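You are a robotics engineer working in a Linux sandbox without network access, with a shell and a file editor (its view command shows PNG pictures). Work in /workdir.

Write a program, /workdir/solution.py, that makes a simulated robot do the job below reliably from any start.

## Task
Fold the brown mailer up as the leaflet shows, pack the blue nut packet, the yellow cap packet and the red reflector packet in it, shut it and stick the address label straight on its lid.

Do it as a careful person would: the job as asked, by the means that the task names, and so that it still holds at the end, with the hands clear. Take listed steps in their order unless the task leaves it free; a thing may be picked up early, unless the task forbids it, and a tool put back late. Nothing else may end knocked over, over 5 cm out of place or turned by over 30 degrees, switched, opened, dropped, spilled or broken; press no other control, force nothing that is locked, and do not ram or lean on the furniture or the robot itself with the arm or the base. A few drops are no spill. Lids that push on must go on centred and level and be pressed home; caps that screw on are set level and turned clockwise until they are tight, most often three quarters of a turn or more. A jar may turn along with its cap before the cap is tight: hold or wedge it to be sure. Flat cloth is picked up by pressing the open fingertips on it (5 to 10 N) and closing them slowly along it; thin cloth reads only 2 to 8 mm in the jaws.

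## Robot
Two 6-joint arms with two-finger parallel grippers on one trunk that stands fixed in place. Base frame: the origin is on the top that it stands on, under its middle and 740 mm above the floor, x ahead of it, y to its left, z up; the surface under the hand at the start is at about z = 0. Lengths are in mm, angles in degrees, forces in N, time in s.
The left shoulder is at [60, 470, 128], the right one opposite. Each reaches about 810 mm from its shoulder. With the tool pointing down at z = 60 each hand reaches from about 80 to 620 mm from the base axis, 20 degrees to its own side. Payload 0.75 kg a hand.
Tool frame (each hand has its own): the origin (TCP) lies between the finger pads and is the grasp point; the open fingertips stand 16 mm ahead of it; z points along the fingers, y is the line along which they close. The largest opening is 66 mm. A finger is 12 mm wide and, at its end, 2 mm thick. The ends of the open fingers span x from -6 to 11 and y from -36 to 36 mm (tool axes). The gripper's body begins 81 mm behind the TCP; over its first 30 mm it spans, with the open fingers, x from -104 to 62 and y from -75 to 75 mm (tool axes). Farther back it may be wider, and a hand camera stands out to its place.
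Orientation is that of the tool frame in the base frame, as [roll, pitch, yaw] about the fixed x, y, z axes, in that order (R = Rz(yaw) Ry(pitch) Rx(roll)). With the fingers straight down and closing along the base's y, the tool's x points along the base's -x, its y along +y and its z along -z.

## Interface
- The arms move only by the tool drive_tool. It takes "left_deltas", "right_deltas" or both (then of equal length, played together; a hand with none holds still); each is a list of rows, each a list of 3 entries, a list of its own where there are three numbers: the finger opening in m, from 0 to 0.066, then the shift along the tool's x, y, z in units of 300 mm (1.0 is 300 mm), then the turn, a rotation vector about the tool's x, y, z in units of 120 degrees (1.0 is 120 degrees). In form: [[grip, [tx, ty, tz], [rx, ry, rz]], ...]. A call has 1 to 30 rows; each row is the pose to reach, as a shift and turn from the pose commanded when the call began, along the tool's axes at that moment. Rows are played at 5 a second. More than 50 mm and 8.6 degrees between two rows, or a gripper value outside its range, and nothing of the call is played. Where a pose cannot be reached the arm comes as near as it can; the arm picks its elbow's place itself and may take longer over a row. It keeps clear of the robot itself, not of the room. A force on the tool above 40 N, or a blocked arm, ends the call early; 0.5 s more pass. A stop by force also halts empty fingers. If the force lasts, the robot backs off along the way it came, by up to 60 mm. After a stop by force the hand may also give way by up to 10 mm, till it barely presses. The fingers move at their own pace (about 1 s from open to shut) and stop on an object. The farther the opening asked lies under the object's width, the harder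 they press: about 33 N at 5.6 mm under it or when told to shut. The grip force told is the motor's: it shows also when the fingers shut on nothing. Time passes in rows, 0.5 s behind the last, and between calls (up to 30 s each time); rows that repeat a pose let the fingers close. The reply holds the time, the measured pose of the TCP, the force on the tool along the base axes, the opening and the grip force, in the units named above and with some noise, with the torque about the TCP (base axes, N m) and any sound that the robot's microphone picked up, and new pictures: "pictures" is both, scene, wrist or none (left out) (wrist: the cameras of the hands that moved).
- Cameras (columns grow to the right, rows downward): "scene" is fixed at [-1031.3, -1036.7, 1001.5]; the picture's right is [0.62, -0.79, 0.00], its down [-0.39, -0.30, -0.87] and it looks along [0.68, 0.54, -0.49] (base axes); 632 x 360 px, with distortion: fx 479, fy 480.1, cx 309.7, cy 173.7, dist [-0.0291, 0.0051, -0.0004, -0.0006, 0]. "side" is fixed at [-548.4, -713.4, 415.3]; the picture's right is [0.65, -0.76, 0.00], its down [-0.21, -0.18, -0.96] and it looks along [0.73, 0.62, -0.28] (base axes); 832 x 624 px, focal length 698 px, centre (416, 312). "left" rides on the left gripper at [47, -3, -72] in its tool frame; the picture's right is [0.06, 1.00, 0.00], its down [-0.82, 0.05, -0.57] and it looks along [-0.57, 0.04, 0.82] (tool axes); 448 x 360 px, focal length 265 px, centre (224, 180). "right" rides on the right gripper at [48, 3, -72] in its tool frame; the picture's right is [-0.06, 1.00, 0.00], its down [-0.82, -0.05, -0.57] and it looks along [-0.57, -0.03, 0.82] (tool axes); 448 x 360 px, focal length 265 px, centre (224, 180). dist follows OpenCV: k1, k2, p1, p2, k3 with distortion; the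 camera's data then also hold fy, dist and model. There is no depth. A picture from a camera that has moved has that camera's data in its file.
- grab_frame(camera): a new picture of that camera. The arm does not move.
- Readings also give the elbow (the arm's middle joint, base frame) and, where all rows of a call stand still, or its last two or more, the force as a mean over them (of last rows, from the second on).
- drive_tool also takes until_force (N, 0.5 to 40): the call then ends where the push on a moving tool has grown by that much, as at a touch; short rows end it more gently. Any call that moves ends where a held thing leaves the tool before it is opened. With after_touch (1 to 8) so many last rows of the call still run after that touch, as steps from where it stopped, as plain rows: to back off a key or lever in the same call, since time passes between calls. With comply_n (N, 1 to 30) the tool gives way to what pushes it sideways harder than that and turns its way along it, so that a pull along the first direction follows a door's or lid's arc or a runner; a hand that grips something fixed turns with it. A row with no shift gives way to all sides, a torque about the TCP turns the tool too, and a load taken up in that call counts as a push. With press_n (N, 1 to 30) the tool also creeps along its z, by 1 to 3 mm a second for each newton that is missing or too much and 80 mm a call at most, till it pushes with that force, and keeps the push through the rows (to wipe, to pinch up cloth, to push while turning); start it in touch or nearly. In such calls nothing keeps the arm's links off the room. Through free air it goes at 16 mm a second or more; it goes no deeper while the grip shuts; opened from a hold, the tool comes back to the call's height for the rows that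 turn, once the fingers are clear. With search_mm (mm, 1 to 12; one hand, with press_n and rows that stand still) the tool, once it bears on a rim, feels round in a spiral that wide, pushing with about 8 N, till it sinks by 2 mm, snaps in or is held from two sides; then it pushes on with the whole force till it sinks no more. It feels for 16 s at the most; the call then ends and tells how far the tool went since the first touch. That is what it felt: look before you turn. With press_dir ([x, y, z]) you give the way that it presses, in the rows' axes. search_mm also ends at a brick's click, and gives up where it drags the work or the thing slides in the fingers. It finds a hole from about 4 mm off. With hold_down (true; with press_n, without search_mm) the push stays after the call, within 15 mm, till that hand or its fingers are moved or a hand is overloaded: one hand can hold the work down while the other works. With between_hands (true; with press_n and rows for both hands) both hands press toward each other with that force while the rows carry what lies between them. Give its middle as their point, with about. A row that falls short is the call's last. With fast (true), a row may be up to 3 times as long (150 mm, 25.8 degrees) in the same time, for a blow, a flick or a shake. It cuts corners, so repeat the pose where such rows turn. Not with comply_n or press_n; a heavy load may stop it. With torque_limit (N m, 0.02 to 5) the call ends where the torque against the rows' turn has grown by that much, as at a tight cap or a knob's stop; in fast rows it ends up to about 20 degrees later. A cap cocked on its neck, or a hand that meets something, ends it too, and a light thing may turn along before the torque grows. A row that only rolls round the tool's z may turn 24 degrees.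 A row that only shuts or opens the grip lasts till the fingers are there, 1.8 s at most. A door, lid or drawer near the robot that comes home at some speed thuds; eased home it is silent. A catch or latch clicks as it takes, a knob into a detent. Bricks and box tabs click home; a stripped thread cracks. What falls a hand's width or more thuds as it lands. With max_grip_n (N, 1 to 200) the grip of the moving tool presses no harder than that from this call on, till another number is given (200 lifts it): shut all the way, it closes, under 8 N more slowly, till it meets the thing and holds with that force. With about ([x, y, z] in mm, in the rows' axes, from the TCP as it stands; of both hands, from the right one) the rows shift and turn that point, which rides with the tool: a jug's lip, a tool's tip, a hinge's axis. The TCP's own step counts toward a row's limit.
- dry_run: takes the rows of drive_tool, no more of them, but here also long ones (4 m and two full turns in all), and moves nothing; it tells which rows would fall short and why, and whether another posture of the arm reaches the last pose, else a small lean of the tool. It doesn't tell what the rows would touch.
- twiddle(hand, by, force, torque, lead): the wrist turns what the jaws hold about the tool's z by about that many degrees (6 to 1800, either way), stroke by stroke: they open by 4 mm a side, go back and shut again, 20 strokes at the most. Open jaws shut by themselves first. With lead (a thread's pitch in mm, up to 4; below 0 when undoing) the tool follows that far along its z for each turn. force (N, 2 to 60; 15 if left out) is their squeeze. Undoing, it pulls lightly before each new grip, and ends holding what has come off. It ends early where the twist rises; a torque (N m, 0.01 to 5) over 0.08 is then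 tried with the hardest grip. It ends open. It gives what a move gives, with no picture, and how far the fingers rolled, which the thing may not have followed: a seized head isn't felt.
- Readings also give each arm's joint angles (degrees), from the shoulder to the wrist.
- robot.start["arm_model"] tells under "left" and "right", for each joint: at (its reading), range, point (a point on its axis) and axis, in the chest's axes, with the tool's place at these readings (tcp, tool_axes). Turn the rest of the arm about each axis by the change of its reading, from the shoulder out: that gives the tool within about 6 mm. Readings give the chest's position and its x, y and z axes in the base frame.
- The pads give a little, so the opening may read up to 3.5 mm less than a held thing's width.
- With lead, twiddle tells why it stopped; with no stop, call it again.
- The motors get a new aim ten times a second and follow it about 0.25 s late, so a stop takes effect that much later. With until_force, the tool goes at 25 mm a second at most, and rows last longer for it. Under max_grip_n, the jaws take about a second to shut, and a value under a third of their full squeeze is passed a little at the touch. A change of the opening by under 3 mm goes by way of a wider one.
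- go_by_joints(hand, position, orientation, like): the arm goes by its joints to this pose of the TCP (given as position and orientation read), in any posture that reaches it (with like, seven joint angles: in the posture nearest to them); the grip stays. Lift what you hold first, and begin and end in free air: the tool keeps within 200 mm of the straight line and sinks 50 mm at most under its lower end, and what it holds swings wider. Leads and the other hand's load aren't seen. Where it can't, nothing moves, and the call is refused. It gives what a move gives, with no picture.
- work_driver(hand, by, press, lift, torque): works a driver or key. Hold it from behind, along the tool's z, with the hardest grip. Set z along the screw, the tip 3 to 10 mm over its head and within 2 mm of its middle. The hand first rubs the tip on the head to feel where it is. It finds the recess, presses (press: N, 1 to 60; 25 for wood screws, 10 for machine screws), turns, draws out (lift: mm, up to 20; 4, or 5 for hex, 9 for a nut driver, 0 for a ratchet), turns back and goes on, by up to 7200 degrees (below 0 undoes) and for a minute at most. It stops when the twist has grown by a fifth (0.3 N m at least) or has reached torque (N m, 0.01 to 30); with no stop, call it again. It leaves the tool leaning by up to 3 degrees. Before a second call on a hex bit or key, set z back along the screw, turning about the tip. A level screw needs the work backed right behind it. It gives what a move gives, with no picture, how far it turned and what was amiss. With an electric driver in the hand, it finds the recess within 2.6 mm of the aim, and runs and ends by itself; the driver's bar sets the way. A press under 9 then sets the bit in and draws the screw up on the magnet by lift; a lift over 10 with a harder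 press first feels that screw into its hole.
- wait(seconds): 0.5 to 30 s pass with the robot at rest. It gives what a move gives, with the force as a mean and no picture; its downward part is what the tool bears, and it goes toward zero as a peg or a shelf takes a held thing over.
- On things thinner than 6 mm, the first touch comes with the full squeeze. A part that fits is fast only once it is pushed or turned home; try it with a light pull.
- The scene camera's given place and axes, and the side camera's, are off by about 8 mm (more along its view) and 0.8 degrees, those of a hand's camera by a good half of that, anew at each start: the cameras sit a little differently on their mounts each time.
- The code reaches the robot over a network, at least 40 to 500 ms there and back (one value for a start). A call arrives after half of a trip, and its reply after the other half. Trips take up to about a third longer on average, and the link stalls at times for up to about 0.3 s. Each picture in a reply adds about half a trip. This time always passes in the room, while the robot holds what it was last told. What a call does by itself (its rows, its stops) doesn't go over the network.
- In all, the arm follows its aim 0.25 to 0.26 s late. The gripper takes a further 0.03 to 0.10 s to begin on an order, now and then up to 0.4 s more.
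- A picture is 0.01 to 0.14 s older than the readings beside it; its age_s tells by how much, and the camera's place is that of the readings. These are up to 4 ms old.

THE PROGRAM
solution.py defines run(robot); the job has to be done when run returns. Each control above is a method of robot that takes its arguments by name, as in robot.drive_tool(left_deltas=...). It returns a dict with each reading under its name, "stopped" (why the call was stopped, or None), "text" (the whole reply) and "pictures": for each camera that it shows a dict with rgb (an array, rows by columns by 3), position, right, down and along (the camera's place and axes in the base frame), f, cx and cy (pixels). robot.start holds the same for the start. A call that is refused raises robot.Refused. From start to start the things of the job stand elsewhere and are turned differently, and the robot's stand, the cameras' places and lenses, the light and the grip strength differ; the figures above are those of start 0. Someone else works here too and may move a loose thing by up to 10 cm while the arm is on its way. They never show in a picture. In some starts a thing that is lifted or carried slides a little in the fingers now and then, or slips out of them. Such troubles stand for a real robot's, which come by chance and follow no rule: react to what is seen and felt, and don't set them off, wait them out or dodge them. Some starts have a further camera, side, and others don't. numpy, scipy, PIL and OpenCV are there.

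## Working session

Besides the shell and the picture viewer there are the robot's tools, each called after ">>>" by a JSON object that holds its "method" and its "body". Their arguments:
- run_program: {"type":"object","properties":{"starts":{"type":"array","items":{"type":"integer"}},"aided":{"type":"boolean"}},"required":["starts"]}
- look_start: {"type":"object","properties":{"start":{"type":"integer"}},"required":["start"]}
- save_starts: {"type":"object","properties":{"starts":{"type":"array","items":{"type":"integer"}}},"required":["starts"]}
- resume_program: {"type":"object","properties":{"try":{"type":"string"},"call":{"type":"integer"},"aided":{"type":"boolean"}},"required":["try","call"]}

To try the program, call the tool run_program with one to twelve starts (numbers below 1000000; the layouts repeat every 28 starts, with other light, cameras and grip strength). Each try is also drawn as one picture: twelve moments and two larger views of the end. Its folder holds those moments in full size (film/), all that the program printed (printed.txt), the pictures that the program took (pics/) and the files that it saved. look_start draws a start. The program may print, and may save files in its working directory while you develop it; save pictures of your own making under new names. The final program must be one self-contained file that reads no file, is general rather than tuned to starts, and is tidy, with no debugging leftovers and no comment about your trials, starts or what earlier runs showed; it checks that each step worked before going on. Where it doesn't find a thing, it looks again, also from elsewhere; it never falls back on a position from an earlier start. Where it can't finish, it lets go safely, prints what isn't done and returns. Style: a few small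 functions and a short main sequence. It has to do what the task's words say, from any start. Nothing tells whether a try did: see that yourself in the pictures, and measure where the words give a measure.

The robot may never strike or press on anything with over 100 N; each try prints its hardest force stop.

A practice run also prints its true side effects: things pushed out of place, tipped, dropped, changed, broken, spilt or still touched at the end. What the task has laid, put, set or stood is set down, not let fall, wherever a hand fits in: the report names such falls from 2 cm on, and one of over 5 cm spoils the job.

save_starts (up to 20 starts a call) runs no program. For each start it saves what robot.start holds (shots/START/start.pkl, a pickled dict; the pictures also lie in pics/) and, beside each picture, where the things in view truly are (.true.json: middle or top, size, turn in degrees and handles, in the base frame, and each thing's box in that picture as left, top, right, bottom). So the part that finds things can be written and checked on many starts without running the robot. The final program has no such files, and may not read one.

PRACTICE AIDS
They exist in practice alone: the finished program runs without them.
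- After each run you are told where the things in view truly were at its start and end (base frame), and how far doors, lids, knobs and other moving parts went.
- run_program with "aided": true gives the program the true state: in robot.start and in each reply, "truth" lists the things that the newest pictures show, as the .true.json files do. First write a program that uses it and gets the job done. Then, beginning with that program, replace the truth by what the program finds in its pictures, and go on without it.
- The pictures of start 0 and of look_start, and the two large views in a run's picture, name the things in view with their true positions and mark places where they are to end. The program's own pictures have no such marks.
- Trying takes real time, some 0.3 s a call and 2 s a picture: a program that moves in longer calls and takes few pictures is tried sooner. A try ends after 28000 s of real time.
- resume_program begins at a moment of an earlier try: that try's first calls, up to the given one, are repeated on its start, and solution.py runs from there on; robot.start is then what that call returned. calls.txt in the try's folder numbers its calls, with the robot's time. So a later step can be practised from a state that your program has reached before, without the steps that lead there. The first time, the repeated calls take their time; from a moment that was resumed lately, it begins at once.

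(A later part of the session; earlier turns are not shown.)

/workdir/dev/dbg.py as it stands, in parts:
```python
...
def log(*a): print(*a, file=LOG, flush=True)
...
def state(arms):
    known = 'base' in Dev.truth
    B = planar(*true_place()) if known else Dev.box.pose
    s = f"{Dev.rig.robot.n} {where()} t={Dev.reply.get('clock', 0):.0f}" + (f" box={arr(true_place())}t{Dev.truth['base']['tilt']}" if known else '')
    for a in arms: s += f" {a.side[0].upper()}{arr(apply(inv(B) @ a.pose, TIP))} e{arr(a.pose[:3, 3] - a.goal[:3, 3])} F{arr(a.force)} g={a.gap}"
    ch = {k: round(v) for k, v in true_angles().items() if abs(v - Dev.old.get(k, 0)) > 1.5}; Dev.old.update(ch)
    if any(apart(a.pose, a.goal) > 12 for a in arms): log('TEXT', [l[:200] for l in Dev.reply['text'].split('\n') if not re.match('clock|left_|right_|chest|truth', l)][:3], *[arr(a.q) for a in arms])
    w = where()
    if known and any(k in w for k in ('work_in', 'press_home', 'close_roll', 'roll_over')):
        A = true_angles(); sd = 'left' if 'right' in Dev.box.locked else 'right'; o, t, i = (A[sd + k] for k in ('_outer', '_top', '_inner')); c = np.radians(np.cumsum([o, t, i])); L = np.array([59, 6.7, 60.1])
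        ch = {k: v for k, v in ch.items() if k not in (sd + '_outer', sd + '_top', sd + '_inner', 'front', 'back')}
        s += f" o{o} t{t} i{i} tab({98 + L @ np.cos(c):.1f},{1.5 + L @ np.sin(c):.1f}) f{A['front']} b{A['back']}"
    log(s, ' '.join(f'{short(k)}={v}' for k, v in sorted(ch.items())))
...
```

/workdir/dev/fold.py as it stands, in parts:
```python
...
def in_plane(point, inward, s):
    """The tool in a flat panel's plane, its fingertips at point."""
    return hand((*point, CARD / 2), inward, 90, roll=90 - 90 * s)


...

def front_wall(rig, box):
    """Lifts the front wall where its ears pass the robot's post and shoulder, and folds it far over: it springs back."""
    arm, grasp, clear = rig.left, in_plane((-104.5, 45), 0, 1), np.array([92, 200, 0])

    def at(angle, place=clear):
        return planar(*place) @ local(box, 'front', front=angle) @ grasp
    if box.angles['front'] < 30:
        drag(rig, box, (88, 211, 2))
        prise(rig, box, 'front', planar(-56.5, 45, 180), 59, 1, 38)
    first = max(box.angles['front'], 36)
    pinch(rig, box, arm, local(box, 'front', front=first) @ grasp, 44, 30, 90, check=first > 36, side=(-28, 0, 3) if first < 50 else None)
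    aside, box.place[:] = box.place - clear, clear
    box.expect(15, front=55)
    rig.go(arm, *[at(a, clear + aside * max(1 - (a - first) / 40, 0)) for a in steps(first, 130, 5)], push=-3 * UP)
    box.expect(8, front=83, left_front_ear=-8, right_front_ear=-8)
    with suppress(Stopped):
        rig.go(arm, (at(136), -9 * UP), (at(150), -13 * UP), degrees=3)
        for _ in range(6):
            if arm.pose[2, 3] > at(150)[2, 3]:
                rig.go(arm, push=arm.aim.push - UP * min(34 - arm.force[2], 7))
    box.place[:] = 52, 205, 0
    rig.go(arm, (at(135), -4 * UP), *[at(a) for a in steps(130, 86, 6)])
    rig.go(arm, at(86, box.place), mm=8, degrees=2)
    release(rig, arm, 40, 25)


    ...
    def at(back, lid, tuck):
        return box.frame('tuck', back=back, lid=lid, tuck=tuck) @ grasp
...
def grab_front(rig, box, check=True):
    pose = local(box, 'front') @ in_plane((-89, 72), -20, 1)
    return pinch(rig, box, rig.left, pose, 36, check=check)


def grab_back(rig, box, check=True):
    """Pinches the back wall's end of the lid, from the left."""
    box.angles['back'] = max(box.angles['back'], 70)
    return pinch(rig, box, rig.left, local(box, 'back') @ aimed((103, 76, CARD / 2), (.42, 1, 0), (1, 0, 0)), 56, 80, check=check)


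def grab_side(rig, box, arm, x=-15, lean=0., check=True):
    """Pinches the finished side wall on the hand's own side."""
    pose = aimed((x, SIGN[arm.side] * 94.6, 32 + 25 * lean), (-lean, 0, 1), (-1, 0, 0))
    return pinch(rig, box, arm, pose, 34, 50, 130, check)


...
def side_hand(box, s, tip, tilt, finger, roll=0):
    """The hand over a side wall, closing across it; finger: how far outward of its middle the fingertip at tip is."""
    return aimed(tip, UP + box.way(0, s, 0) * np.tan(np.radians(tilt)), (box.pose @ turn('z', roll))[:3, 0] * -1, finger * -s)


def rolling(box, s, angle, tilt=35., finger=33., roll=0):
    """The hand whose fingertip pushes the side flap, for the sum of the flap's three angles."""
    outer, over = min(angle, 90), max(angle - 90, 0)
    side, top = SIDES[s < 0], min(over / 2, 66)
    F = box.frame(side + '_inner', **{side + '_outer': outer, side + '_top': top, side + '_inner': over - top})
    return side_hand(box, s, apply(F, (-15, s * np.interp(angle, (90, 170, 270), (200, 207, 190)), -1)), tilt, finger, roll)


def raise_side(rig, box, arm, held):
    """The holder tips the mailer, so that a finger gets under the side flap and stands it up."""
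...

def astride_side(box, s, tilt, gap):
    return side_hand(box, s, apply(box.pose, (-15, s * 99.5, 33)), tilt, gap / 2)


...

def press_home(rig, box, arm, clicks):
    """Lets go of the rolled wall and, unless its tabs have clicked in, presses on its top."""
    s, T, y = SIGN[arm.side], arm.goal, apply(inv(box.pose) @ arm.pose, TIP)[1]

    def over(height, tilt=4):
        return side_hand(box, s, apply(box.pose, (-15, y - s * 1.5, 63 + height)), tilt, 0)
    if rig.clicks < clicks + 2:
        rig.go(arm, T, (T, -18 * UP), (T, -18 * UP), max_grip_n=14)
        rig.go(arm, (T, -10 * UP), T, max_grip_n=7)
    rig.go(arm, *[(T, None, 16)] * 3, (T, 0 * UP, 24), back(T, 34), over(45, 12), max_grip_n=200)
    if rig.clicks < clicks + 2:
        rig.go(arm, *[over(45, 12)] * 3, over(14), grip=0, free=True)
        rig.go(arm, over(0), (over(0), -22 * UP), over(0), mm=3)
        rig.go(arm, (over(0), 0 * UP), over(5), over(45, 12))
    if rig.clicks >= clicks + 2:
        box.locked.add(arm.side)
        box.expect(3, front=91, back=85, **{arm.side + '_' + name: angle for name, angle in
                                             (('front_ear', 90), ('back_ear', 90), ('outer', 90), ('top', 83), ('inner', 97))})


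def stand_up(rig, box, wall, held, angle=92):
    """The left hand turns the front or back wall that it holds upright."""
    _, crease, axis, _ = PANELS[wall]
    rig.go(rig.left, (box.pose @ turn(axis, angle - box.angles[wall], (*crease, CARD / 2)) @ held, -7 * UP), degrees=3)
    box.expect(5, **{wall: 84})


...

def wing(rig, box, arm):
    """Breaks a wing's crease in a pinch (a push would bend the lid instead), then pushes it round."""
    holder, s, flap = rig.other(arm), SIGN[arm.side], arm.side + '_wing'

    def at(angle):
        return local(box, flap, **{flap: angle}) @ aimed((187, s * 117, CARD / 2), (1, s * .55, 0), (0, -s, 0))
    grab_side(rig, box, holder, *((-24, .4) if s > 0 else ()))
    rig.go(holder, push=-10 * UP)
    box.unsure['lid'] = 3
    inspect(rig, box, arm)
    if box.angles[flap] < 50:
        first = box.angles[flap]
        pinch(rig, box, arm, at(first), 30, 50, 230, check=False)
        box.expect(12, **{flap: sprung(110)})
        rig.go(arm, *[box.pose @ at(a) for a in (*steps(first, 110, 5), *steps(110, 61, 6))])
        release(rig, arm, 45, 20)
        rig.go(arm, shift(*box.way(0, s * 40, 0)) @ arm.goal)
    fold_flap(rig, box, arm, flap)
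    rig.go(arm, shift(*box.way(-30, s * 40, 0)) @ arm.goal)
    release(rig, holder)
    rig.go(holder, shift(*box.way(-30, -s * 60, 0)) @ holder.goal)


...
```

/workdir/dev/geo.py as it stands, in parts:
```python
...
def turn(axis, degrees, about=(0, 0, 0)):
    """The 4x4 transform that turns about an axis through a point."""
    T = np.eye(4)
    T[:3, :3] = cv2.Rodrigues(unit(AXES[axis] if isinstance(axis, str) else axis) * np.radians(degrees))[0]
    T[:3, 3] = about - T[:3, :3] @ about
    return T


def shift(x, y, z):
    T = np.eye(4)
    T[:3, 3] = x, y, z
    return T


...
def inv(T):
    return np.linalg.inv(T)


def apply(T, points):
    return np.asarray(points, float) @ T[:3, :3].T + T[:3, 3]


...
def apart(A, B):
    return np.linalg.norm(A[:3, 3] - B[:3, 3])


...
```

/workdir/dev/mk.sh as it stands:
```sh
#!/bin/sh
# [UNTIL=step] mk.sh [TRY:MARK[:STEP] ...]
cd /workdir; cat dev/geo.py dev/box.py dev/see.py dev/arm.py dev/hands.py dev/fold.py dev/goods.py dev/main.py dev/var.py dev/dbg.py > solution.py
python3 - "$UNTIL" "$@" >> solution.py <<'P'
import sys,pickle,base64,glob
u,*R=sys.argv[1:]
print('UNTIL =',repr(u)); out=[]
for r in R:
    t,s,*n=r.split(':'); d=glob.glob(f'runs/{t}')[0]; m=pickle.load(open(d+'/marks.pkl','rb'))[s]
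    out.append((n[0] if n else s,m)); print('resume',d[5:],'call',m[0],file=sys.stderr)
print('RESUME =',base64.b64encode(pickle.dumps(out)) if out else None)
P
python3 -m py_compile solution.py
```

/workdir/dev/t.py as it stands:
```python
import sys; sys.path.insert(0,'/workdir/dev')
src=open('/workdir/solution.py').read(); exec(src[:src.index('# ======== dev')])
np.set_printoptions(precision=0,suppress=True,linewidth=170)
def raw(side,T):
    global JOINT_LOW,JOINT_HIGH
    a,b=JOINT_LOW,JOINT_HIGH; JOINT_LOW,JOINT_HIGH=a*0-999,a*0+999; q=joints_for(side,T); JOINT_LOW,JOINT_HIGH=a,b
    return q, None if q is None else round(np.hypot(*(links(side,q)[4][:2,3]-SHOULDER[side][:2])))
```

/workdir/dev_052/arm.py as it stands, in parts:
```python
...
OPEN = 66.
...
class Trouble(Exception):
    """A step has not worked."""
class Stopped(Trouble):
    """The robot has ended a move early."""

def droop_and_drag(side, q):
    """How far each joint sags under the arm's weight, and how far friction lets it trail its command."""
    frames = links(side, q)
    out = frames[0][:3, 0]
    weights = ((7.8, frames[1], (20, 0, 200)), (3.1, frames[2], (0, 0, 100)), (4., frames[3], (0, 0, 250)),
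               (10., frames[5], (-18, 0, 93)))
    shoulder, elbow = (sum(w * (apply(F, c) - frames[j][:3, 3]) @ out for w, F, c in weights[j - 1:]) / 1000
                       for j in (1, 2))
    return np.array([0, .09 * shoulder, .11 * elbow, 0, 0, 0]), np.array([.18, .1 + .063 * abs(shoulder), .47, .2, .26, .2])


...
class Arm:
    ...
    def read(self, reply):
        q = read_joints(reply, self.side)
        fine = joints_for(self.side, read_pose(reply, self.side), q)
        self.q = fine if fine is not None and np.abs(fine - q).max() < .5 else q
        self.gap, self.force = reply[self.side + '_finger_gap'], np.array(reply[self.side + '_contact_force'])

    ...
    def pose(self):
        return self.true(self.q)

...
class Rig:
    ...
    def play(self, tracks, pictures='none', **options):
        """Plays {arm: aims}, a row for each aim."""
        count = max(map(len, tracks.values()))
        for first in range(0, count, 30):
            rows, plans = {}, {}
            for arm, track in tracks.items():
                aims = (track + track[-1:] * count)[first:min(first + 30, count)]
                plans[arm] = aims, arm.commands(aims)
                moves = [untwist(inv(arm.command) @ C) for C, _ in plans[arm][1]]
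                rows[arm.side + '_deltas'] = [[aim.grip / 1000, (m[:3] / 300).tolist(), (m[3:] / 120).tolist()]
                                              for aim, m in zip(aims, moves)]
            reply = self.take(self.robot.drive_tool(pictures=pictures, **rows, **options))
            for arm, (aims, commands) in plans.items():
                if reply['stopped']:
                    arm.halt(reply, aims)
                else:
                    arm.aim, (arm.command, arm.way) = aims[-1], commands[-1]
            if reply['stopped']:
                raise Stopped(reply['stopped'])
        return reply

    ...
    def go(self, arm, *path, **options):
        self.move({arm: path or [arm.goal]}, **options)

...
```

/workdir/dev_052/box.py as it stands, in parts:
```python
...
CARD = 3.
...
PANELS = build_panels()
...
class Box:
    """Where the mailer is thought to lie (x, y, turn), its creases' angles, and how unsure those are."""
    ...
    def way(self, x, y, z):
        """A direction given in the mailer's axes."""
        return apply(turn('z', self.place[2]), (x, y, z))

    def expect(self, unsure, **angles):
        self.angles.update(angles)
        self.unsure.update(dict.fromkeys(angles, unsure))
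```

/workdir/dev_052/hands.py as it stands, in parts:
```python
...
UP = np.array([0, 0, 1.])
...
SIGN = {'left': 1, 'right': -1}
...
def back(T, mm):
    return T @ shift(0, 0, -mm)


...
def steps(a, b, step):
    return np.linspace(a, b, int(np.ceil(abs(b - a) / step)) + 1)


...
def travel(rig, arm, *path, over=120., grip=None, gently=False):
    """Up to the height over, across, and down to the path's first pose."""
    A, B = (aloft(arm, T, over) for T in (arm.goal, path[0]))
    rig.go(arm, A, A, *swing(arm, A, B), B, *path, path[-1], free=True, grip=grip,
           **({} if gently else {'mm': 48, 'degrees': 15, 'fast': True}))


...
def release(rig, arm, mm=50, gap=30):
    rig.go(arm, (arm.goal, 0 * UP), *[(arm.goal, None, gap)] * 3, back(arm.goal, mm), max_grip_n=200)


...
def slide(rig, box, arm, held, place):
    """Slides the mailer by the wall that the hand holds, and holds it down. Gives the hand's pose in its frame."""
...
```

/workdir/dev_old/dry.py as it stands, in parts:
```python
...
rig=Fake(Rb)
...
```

```bash
cd /workdir; for s in 28 53 40 48 46; do echo == $s; sed -n '/== right wall/,$p' runs/053_start$s/log.txt | grep -E "roll_over:117[589]|close_roll|stand_up" | grep -v raise_side | sed -e 's/<right_wall//' -e 's/ t=[0-9]*//' -e 's/box=//' -e 's/tab([^)]*)//' -e 's/ g=[0-9.]*//' -e 's/^[0-9]* //' | cut -c1-140 | head -6; done; for s in 28 38 48 35 29 53; do echo == $s; grep -E "front_wall" runs/053_start$s/log.txt | grep -vE "lever|drag|prise|LOOK|travel|release" | sed -e 's/ t=[0-9]*//' -e 's/front_wall//' -e 's/box=//'| cut -c4-130 | head -7; done
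```

```text
== 28
roll_over:1175 [209 166 -1]t0 R[-13 -37 111] e[-1 0 0] F[-2 -5 0] o91.7 t40.6 i12.3  f84.1 b68.2 Rfrontear=107
roll_over:1178 [209 166 -1]t0 R[-11 -86 73] e[1 1 1] F[-2 -6 1] o90.9 t53.2 i11.7  f84.1 b68.1 Rbackear=100 Rfrontear=95
roll_over:1179 [209 166 -1]t0 R[-11 -108 57] e[0 6 9] F[2 5 5] o64.7 t84.0 i12.0  f84.1 b68.1 Rbackear=79 Rfrontear=86
stand_up:1224 [208 166 -1]t0 L[55 75 48] e[2 0 0] F[5 0 5] back=92 Rbackear=89 Router=62 Rtop=89 Rwing=-2
close_roll:1186 [208 167 0]t0 R[-10 -81 48] e[2 -2 3] F[-2 -10 5] o82.1 t91.9 i12.3  f84.1 b91.6 Rfrontear=131
close_roll:1186 [206 164 0]t0 R[-9 -85 53] e[0 7 16] F[2 6 9] o85.2 t61.5 i50.1  f84.1 b91.7 
== 53
roll_over:1175 [202 167 0]t0 R[-7 -40 111] e[-1 -2 0] F[-1 -5 1] o93.8 t33.7 i13.1  f86.6 b68.8 Rbackear=102 Rfrontear=108
roll_over:1178 [201 167 0]t0 R[-6 -90 73] e[-1 -1 2] F[-1 -6 2] o91.7 t49.4 i12.3  f86.6 b68.6 Rbackear=100 Rfrontear=96
roll_over:1179 [201 167 0]t0 R[-6 -112 56] e[-1 4 8] F[1 5 4] o64.3 t85.1 i11.5  f86.6 b68.7 Rbackear=81 Rfrontear=82
stand_up:1224 [201 167 0]t0 L[63 71 49] e[2 -1 1] F[4 0 5] back=92 Rbackear=88 Router=61 Rtop=91 Rwing=-2
close_roll:1186 [200 168 0]t0 R[-4 -82 50] e[0 -1 5] F[-2 -10 7] o82.2 t75.6 i27.5  f86.6 b91.8 Rfrontear=127
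close_roll:1186 [200 168 0]t0 R[-4 -94 60] e[0 3 23] F[0 1 15] o85.9 t66.0 i39.5  f86.6 b91.7 Rfrontear=136
== 40
roll_over:1175 [210 164 0]t0 R[-9 -34 111] e[2 1 1] F[-1 -6 0] o91.1 t42.0 i11.6  f85.3 b68.5 Rfrontear=101
roll_over:1178 [210 164 0]t0 R[-8 -84 73] e[2 1 2] F[-3 -6 1] o90.5 t53.2 i11.7  f85.3 b68.3 Rbackear=99
roll_over:1179 [210 164 0]t0 R[-8 -106 57] e[1 5 9] F[1 5 5] o64.4 t84.6 i11.7  f85.3 b68.3 Rbackear=80 Rfrontear=85
stand_up:1224 [209 164 1]t0 L[55 78 48] e[1 1 0] F[5 -1 6] back=92 Rbackear=88 Router=61 Rtop=91
close_roll:1186 [209 165 2]t0 R[-8 -79 48] e[4 -2 3] F[-3 -10 5] o81.6 t91.3 i13.5  f85.3 b91.6 Rfrontear=123 Rwing=-2
close_roll:1186 [206 162 2]t0 R[-8 -81 51] e[0 8 14] F[3 11 8] o85.9 t62.1 i51.2  f85.3 b91.7 Rfrontear=126
== 48
roll_over:1175 [210 164 -1]t0 R[-13 -34 112] e[-2 1 2] F[-2 -5 2] o94.8 t31.8 i13.2  f77.6 b66.1 Rfrontear=114
roll_over:1178 [210 164 -1]t0 R[-11 -84 75] e[-1 2 3] F[-1 -5 2] o91.4 t48.2 i12.8  f77.6 b65.9 Rbackear=100 Rfrontear=96
roll_over:1179 [210 164 -1]t0 R[-11 -107 56] e[-1 5 8] F[1 5 3] o62.7 t85.3 i12.2  f77.6 b65.9 Rbackear=80 Rfrontear=81
stand_up:1224 [210 164 -1]t0 L[54 76 50] e[1 0 2] F[1 1 12] back=92 Rbackear=88 Rinner=11 Router=61 Rtop=89
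close_roll:1186 [210 165 -1]t0 R[-10 -77 50] e[0 1 6] F[-3 -10 6] o83.5 t77.8 i23.5  f77.6 b91.6 Rfrontear=127
close_roll:1186 [209 163 -1]t0 R[-10 -85 58] e[-1 6 21] F[0 2 12] o86.6 t66.3 i38.4  f77.6 b91.7 Rfrontear=134
== 46
roll_over:1175 [216 166 -1]t0 R[-15 -37 110] e[1 -1 -0] F[0 -5 1] o92.2 t38.8 i12.4  f85.8 b68.3 Rbackear=99 Rfrontear=107
roll_over:1178 [216 166 -1]t0 R[-14 -87 71] e[1 1 -0] F[-1 -5 0] o90.7 t54.4 i11.9  f85.8 b68.3 Rbackear=100 Rfrontear=92
roll_over:1179 [216 166 -1]t0 R[-14 -111 56] e[0 3 8] F[1 4 4] o68.8 t81.3 i11.6  f85.8 b68.3 Rbackear=80 Rfrontear=85
stand_up:1224 [215 167 0]t0 L[51 74 49] e[3 0 2] F[5 0 7] back=92 Rbackear=89 Router=66 Rtop=86 Rwing=-2
close_roll:1186 [217 169 0]t0 R[-12 -84 48] e[5 -3 4] F[-2 -11 5] o76.8 t61.3 i50.6  f85.8 b92.0 Rfrontear=93
close_roll:1186 [213 165 1]t0 R[-13 -88 44] e[2 5 7] F[3 10 4] o88.1 t-4.2 i138.6  f85.8 b91.8 Lwing=2 Rfrontear=89 Rwing=2
== 28
pinch:871< [95 205 4]t0 L[-93 43 29] e[0 -1 -1] F[-2 -3 -1] g=44.0 
pinch:872< [102 205 4]t1 L[-99 43 29] e[1 -1 -1] F[-1 -1 1] g=2.4 front=29
:1008 [108 200 1]t0 L[-47 43 54] e[0 0 0] F[2 -2 0] g=3.9 front=101
pinch:871< [133 199 -1]t0 L[-84 44 40] e[0 -1 1] F[-1 0 2] g=43.9 
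pinch:872< [136 199 -1]t0 L[-85 45 39] e[1 0 -0] F[-1 0 1] g=2.4 
:1008 [94 200 -1]t0 L[-26 43 39] e[2 -1 1] F[-2 3 4] g=2.4 front=128
:1011 [94 200 -1]t0 L[-17 43 30] e[0 -1 5] F[-1 3 25] g=2.7 front=144 Lfrontear=-11 Rfrontear=-11
== 38
pinch:871< [87 216 -4]t0 L[-96 43 30] e[0 -2 0] F[-2 -1 -2] g=44.1 
pinch:872< [96 215 -5]t3 L[-106 41 30] e[0 -2 0] F[-2 -1 -1] g=2.7 back=2 front=24
:1008 [146 199 0]t0 L[-98 45 47] e[0 0 0] F[0 -2 -0] g=0.0 back=0 front=18
 pinch:871< [95 205 1]t0 L[-95 42 28] e[0 -1 -1] F[-2 -1 -1] g=44.1 
 pinch:872< [103 204 1]t2 L[-102 43 29] e[1 -1 -1] F[-2 -1 0] g=2.7 back=2 front=28
 :1008 [146 199 -1]t0 L[-101 47 45] e[0 0 0] F[1 -2 -2] g=0.0 back=0 front=19
== 48
pinch:871< [83 202 4]t0 L[-97 48 28] e[-1 0 -2] F[-2 -3 -2] g=44.1 
pinch:872< [89 202 4]t1 L[-103 48 27] e[-1 0 -2] F[-1 -2 -0] g=2.7 front=27
:1008 [149 199 -1]t0 L[-97 44 45] e[0 0 0] F[0 -2 -0] g=0.0 front=18
pinch:871< [90 207 2]t0 L[-94 45 27] e[0 1 -2] F[-3 -1 -1] g=44.5 
pinch:872< [96 207 2]t0 L[-100 45 27] e[0 0 -3] F[-3 -1 1] g=2.7 front=31
:1008 [95 196 0]t0 L[-26 46 40] e[2 -3 2] F[1 1 6] g=2.3 front=129
:1011 [95 196 0]t0 L[-17 46 31] e[1 -3 5] F[1 0 27] g=2.7 front=144 Lfrontear=-11 Rfrontear=-11
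== 35
pinch:871< [88 212 -1]t0 L[-94 44 30] e[0 0 -0] F[-3 -2 -1] g=44.0 
pinch:872< [93 212 -1]t2 L[-99 44 30] e[0 0 -0] F[-1 -1 0] g=2.4 front=29
:1008 [148 201 -1]t0 L[-96 43 46] e[0 0 0] F[1 -2 -0] g=0.0 front=20
 pinch:871< [93 208 1]t0 L[-94 42 29] e[0 -1 -1] F[-2 -2 -1] g=44.5 
 pinch:872< [97 208 1]t1 L[-97 42 29] e[0 0 -1] F[-2 -1 0] g=2.4 front=31
 :1008 [96 200 0]t0 L[-25 42 40] e[4 -3 2] F[3 2 7] g=2.2 front=128
 :1011 [94 199 0]t0 L[-15 43 31] e[2 -3 5] F[0 5 27] g=2.6 front=144 Lfrontear=-11 Rfrontear=-11
== 29
pinch:871< [93 207 2]t0 L[-97 46 28] e[1 0 -2] F[-2 -3 -2] g=43.8 
pinch:872< [98 207 2]t1 L[-102 46 28] e[1 0 -2] F[-1 -2 0] g=2.4 front=30
:1008 [102 197 1]t0 L[-29 47 40] e[6 -2 1] F[2 3 8] g=2.1 front=129
:1011 [100 197 1]t0 L[-20 46 30] e[2 -2 5] F[0 4 27] g=2.7 front=144 Lfrontear=-11 Rfrontear=-11
:1014 [100 197 1]t0 L[-18 46 28] e[4 -2 2] F[0 0 28] g=2.4 front=148 Lfrontear=-22 Rfrontear=-22
:1014 [100 197 1]t0 L[-17 46 25] e[5 -2 0] F[1 1 28] g=2.1 front=150 Lfrontear=-29 Rfrontear=-29
:1014 [100 197 1]t0 L[-16 46 24] e[6 -2 -1] F[2 0 30] g=2.4 front=152 Lfrontear=-36 Rfrontear=-36
== 53
 pinch:871< [72 216 -2]t0 L[-85 42 28] e[0 -2 -2] F[-1 -1 -2] g=43.9 
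 pinch:872< [78 215 -2]t0 L[-91 43 28] e[1 -2 -2] F[-2 -1 1] g=2.4 front=30
 :1008 [86 202 1]t0 L[-15 40 39] e[4 -3 1] F[3 3 12] g=2.2 front=131
 :1011 [86 202 1]t0 L[-7 40 31] e[1 -3 5] F[0 4 28] g=2.5 front=145 Lfrontear=-13 Rfrontear=-13
 :1014 [86 202 1]t0 L[-5 40 28] e[3 -3 3] F[0 2 30] g=2.2 front=148 Lfrontear=-24 Rfrontear=-24
 :1014 [86 202 1]t0 L[-4 40 26] e[4 -3 1] F[2 2 29] g=2.2 front=150 Lfrontear=-31 Rfrontear=-31
 :1014 [86 202 1]t0 L[-4 40 25] e[4 -3 -1] F[2 0 29] g=2.2 front=152 Lfrontear=-39 Rfrontear=-39
```

```bash
cd /workdir; for s in 48 35 40; do echo == $s; grep -E "front_wall:10|LOOK.*front=|front=" runs/053_start$s/log.txt | grep -vE "lever|drag|prise|travel" | sed -e 's/ t=[0-9]*//' -e 's/front_wall//' -e 's/box=//'| cut -c1-150 | tail -9; done
```

```text
== 48
104 :1017 [57 207 1]t0 L[-62 45 50] e[2 0 1] F[2 3 1] g=2.3 
143 LOOK inspect:848 lr ok 422/0.91 424/0.91 0.9s err=[-0.1 1.9 0.4] front=88(85) Lfrontear=-20(-17)
145 LOOK approach:857<pinch<grab_front lr ok 302/0.89 302/0.89 0.4s err=[-2.7 2.8 1.0] front=89(85)
147 pinch:872<grab_front<ears [51 206 3]t0 L[-58 74 33] e[1 -1 -1] F[-1 2 8] g=1.9 front=88
170 stand_up:1224<ears [212 163 -1]t0 L[-56 75 34] e[2 -1 0] F[0 2 6] g=1.9 front=91
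171 release:823<ears [213 163 -1]t0 L[-59 93 78] e[1 0 -3] F[-1 1 -2] g=30.0 front=86
202 stand_up:1224<right_wall [212 166 -1]t0 L[-57 69 32] e[-3 0 -2] F[-2 -4 -2] g=2.3 front=90
211 release:823<right_wall [212 166 -1]t0 L[-54 96 107] e[-2 0 -2] F[0 0 -2] g=30.0 front=86 lid=2 Rfrontear=80
232 LOOK inspect:848 lr ok 490/0.87 483/0.87 0.9s err=[-0.2 0.3 -0.3] front=85(82) Lfrontear=-20(-17) Rfrontear=85(79) Router=38(46) Rtop=30(38) Rinne
== 35
174 stand_up:1224<ears [209 164 -1]t0 L[-56 75 34] e[0 2 -0] F[-2 2 5] g=1.9 front=91
175 release:823<ears [209 164 -1]t0 L[-54 90 79] e[1 0 -2] F[-1 0 -2] g=29.9 front=86
213 pinch:872<grab_front<right_wall [207 170 -1]t0 L[-55 66 34] e[-1 0 -0] F[0 2 5] g=2.2 front=90 Router=88 Rtop=99
218 release:823<withdraw [208 169 -1]t0 L[-54 82 76] e[-2 -1 -0] F[1 0 -2] g=29.9 front=88 Rtop=78
219 release:823<withdraw [213 193 -4]t0 R[-6 -115 115] e[1 1 7] F[-2 -6 -2] g=30.4 front=85 Louter=0 Rbackear=87 Rfrontear=83 Router=51 Rtop=57
224 LOOK inspect:848 lr ok 344/0.65 330/0.63 393/0.69 476/0.81 5.7s err=[1.1 1.0 0.9] front=88(85) tuck=0(20) Lfrontear=-19(-16) Rtop=35(57) Rinner=50
226 LOOK approach:857<pinch<grab_back lr ok 759/0.87 756/0.87 0.8s err=[-0.1 1.8 0.7] front=89(85) tuck=-0(20) Rtop=34(57) Rinner=48(23)
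233 release:823<withdraw [210 195 -3]t0 L[58 118 65] e[0 1 -1] F[0 0 -4] g=29.9 front=83
239 LOOK inspect:848 lr ok 374/0.65 340/0.63 493/0.81 2.0s err=[1.4 1.1 0.7] front=86(83) tuck=-0(20) Lfrontear=-20(-16) Rfrontear=86(81) Rtop=37(57) 
== 40
112 :1017 [54 204 1]t0 L[-58 46 49] e[3 -1 0] F[2 1 0] g=2.4 
148 LOOK inspect:848 lr ok 409/0.91 396/0.91 0.7s err=[1.9 4.0 0.0] front=89(85) tuck=24(20) Lfrontear=-24(-19)
150 LOOK approach:857<pinch<grab_front lr ok 321/0.91 321/0.91 0.5s err=[1.6 4.5 0.2] front=88(85) tuck=25(20) Lfrontear=-24(-19)
152 pinch:872<grab_front<ears [50 203 3]t0 L[-55 76 34] e[2 0 0] F[0 0 4] g=1.9 front=89
173 stand_up:1224<ears [209 164 1]t0 L[-54 77 34] e[0 0 0] F[-3 5 10] g=1.9 front=91
174 release:823<ears [210 164 1]t0 L[-54 96 81] e[0 2 -0] F[0 0 -2] g=29.9 front=87
212 pinch:872<grab_front<right_wall [209 168 1]t0 L[-55 68 33] e[-2 0 -1] F[-1 2 7] g=1.9 front=89 Rfrontear=96
213 stand_up:1224<right_wall [209 168 1]t0 L[-54 68 33] e[-2 0 -1] F[-2 1 2] g=2.0 front=91 Rbackear=95
217 release:823<withdraw [209 169 1]t0 L[-54 66 33] e[0 0 0] F[0 -1 0] g=30.0 front=88 Rbackear=89 Rfrontear=89 Rinner=28 Router=87 Rtop=77
```

```bash
cd /workdir; python3 - <<'E'
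p='dev/fold.py'; s=open(p).read()
def between(s,a,b,new):
    i=s.index(a); j=s.index(b,i); return s[:i]+new+s[j:]
s=s.replace("in_plane((-104.5, 45), 0, 1)","in_plane((-100.5, 45), 0, 1)").replace("arm.pose[2, 3] > at(150)[2, 3]","arm.pose[2, 3] > at(149)[2, 3]")
s=between(s,'def astride_side','def press_home','''def astride_side(box, s, tilt, gap, y=99.5, z=35.):
    """The hand across a side wall, the outer fingertip at y, z."""
    return side_hand(box, s, apply(box.pose, (-15, s * y, z)), tilt, gap / 2)


# The stages of closing a roll: the hand's tilt, its opening, and the height of the fingertip behind the wall.
ROLL = ((33, 52, 49), (22, 52, 42), (14, 44, 39), (5, 36, 37), (-4, 20, 35))


def roll_over(rig, box, arm):
    """Pushes the standing side flap over the ears, and changes fingers on it."""
    s = SIGN[arm.side]
    rig.go(arm, *[rolling(box, s, a, np.interp(a, (90, 150), (35, 40))) for a in steps(92, 150, 5)], mm=10)
    rig.go(arm, *[(rolling(box, s, 150, 40, g / 2), None, g) for g in steps(OPEN, 0, 9)])
    rig.go(arm, rolling(box, s, 150, 18, 0), *[(rolling(box, s, 150, 18, -g / 2), None, g) for g in steps(0, OPEN, 9)])
    rig.go(arm, astride_side(box, s, 26, OPEN, 114, 52), astride_side(box, s, *ROLL[0][:2], 100, ROLL[0][2]), mm=4)


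def gather(rig, box, arm):
    """Takes a roll that has sprung open between the fingers, and stands it up again."""
    s = SIGN[arm.side]
    travel(rig, arm, astride_side(box, s, 28, OPEN, 160, 85), grip=OPEN, over=160)
    rig.go(arm, astride_side(box, s, 28, OPEN, 160, 42), astride_side(box, s, 28, OPEN, 140, 40), mm=6)
    rig.go(arm, astride_side(box, s, 30, 52, 124, 44), astride_side(box, s, *ROLL[0][:2], 96.5, ROLL[0][2]), grip=52, mm=5)


def close_roll(rig, box, arm, y):
    """One fingertip backs the wall at y while the other turns the flap down inside it; then they squeeze the two together."""
    s = SIGN[arm.side]
    for first, last in zip(ROLL, ROLL[1:]):
        stages = [(tilt, 4 * round(gap / 4), z) for tilt, gap, z in np.linspace(first, last, 5)[1:]]
        with suppress(Slipped):
            rig.go(arm, *[(astride_side(box, s, tilt, gap, y, z), None, gap) for tilt, gap, z in stages])
    rig.go(arm, *[(astride_side(box, s, -5, 16), -3 * UP)] * 4, grip=0, max_grip_n=22)
    if arm.gap > 24:
        raise Trouble('the roll has not gone down inside the ears')


def work_in(rig, box, arm, clicks):
    """Leans the squeezing hand out, which lifts the tabs over the base, and back. Tells whether they have clicked in."""
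    s = SIGN[arm.side]
    for lean in (12, 15, 15):
        for tilt in (3, lean, 4, -4) if arm.gap > 9.3 else (3, -5):
            with suppress(Slipped):
                rig.go(arm, astride_side(box, s, tilt, arm.gap), grip=0, degrees=3, max_grip_n=22)
        if rig.clicks >= clicks + 2 or arm.gap < 9.3:
            break
    return rig.clicks >= clicks + 2


''')
s=between(s,'def stand_up','def wing','''def stand_up(rig, box, wall, held, slack=0):
    """The left hand turns the front or back wall that it holds upright, to its stop or slack degrees short of it."""
    arm, (_, crease, axis, _) = rig.left, PANELS[wall]

    def turned(degrees):
        return box.pose @ turn(axis, degrees, (*crease, CARD / 2))
    rig.go(arm, (turned(92 - box.angles[wall]) @ held, -7 * UP), degrees=3)
    if slack:
        lag = box.way(1, 0, 0) @ (arm.pose - arm.goal)[:3, 3]
        rig.go(arm, shift(*box.way(lag, 0, 0)) @ turned(-slack) @ inv(box.pose) @ arm.goal)
    box.expect(5, **{wall: 84})


def side_wall(rig, box, arm, held, meanwhile=lambda: None):
    """Rolls a side wall up and in."""
    fresh = box.angles[arm.side + '_outer'] < 25
    if fresh:
        raise_side(rig, box, arm, held)
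    meanwhile()
    box.expect(15, **{arm.side + '_outer': 51, arm.side + '_top': 42, arm.side + '_inner': 55})
    (roll_over if fresh else gather)(rig, box, arm)
    close_roll(rig, box, arm, 100 if fresh else 97)


def right_wall(rig, box):
    """The roll only goes home over upright ears, so the left hand stands up whichever wall leans."""
    holder, arm, clicks = *rig.arms, rig.clicks
    held = grab_back(rig, box)
    side_wall(rig, box, arm, held, lambda: stand_up(rig, box, 'back', held, 1.5))
    if not work_in(rig, box, arm, clicks):
        release(rig, holder, 80)
        stand_up(rig, box, 'front', grab_front(rig, box, check=False))
        work_in(rig, box, arm, clicks)
    press_home(rig, box, arm, clicks)
    release(rig, holder, 80)


def left_wall(rig, box):
    arm, holder, clicks = *rig.arms, rig.clicks
    side_wall(rig, box, arm, slide(rig, box, holder, grab_side(rig, box, holder), (240, 62, 8)))
    work_in(rig, box, arm, clicks)
    press_home(rig, box, arm, clicks)
    if 'left' in box.locked:
        rig.go(arm, shift(-30, 60, 0) @ arm.goal)
        slide(rig, box, holder, inv(box.pose) @ holder.goal, (228, 54, 0))
    release(rig, holder)


''')
s=s.replace("    rig.go(arm, astride_side(box, s, 26, OPEN, 114, 52), astride_side(box, s, *ROLL[0][:2], 100, ROLL[0][2]), mm=4)","    rig.go(arm, astride_side(box, s, 26, OPEN, 114, 53), *[(astride_side(box, s, t, g, 48 + g, z), None, g)\n                                                           for t, g, z in ((29, 60, 51), (31, 56, 50), ROLL[0])], mm=4)")
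open(p,'w').write(s)
p='dev/arm.py'; s=open(p).read()
s=s.replace('''def droop_and_drag''','''class Slipped(Stopped):
    """It has done so because something left the fingers."""


def droop_and_drag''',1)
s=s.replace("raise Stopped(reply['stopped'])","raise (Slipped if 'held thing' in reply['stopped'] else Stopped)(reply['stopped'])")
open(p,'w').write(s)
p='dev/dbg.py'; s=open(p).read()
s=s.replace("'close_roll', 'roll_over')","'close_roll', 'roll_over', 'gather', 'stand_up')").replace("    if any(apart(a.pose, a.goal) > 12 for a in arms): log('TEXT'","    if any(apart(a.pose, a.goal) > 30 for a in arms): log('TEXT'")
open(p,'w').write(s)
E
sh dev/mk.sh; timeout 550 python3 dev/dry.py 0 right_wall left_wall | grep -v "lown=-[0-9@]*$"; cat > /tmp/a.py <<'E'
exec(open('/workdir/dev/t.py').read())
box=Box()
for side,s,pl in(('right',-1,(213,165,0)),('left',1,(240,62,8))):
    box.place[:]=pl; print(side)
    for a in ((28,66,160,85),(28,66,160,42),(28,66,140,40),(30,52,124,44),(33,52,96.5,49)): print(a,*raw(side,astride_side(box,s,*a)))
E
python3 /tmp/a.py
```

```text
travel:802<approach:860<pinch:872 lown=-6 R:cam/tuck=5
press_home:1211<right_wall:1255 rq3lo=-6
calls 342 sim s 783 pics 90
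right
(28, 66, 160, 85) [  72.   17.   94.   13.   43. -116.] 425
(28, 66, 160, 42) [  72.   20.   98.   15.   36. -118.] 425
(28, 66, 140, 40) [  72.   24.   93.   13.   38. -116.] 444
(30, 52, 124, 44) [  72.   24.   92.   15.   36. -118.] 446
(33, 52, 96.5, 49) [  73.   27.   87.   16.   35. -118.] 463
left
(28, 66, 160, 85) [-54. -19. 137. -20.  39. 131.] 222
(28, 66, 160, 42) [-54. -14. 142. -26.  29. 138.] 222
(28, 66, 140, 40) [-57. -10. 139. -25.  28. 136.] 240
(30, 52, 124, 44) [-57.  -9. 139. -29.  26. 138.] 243
(33, 52, 96.5, 49) [-58.  -7. 135. -33.  24. 140.] 258
```

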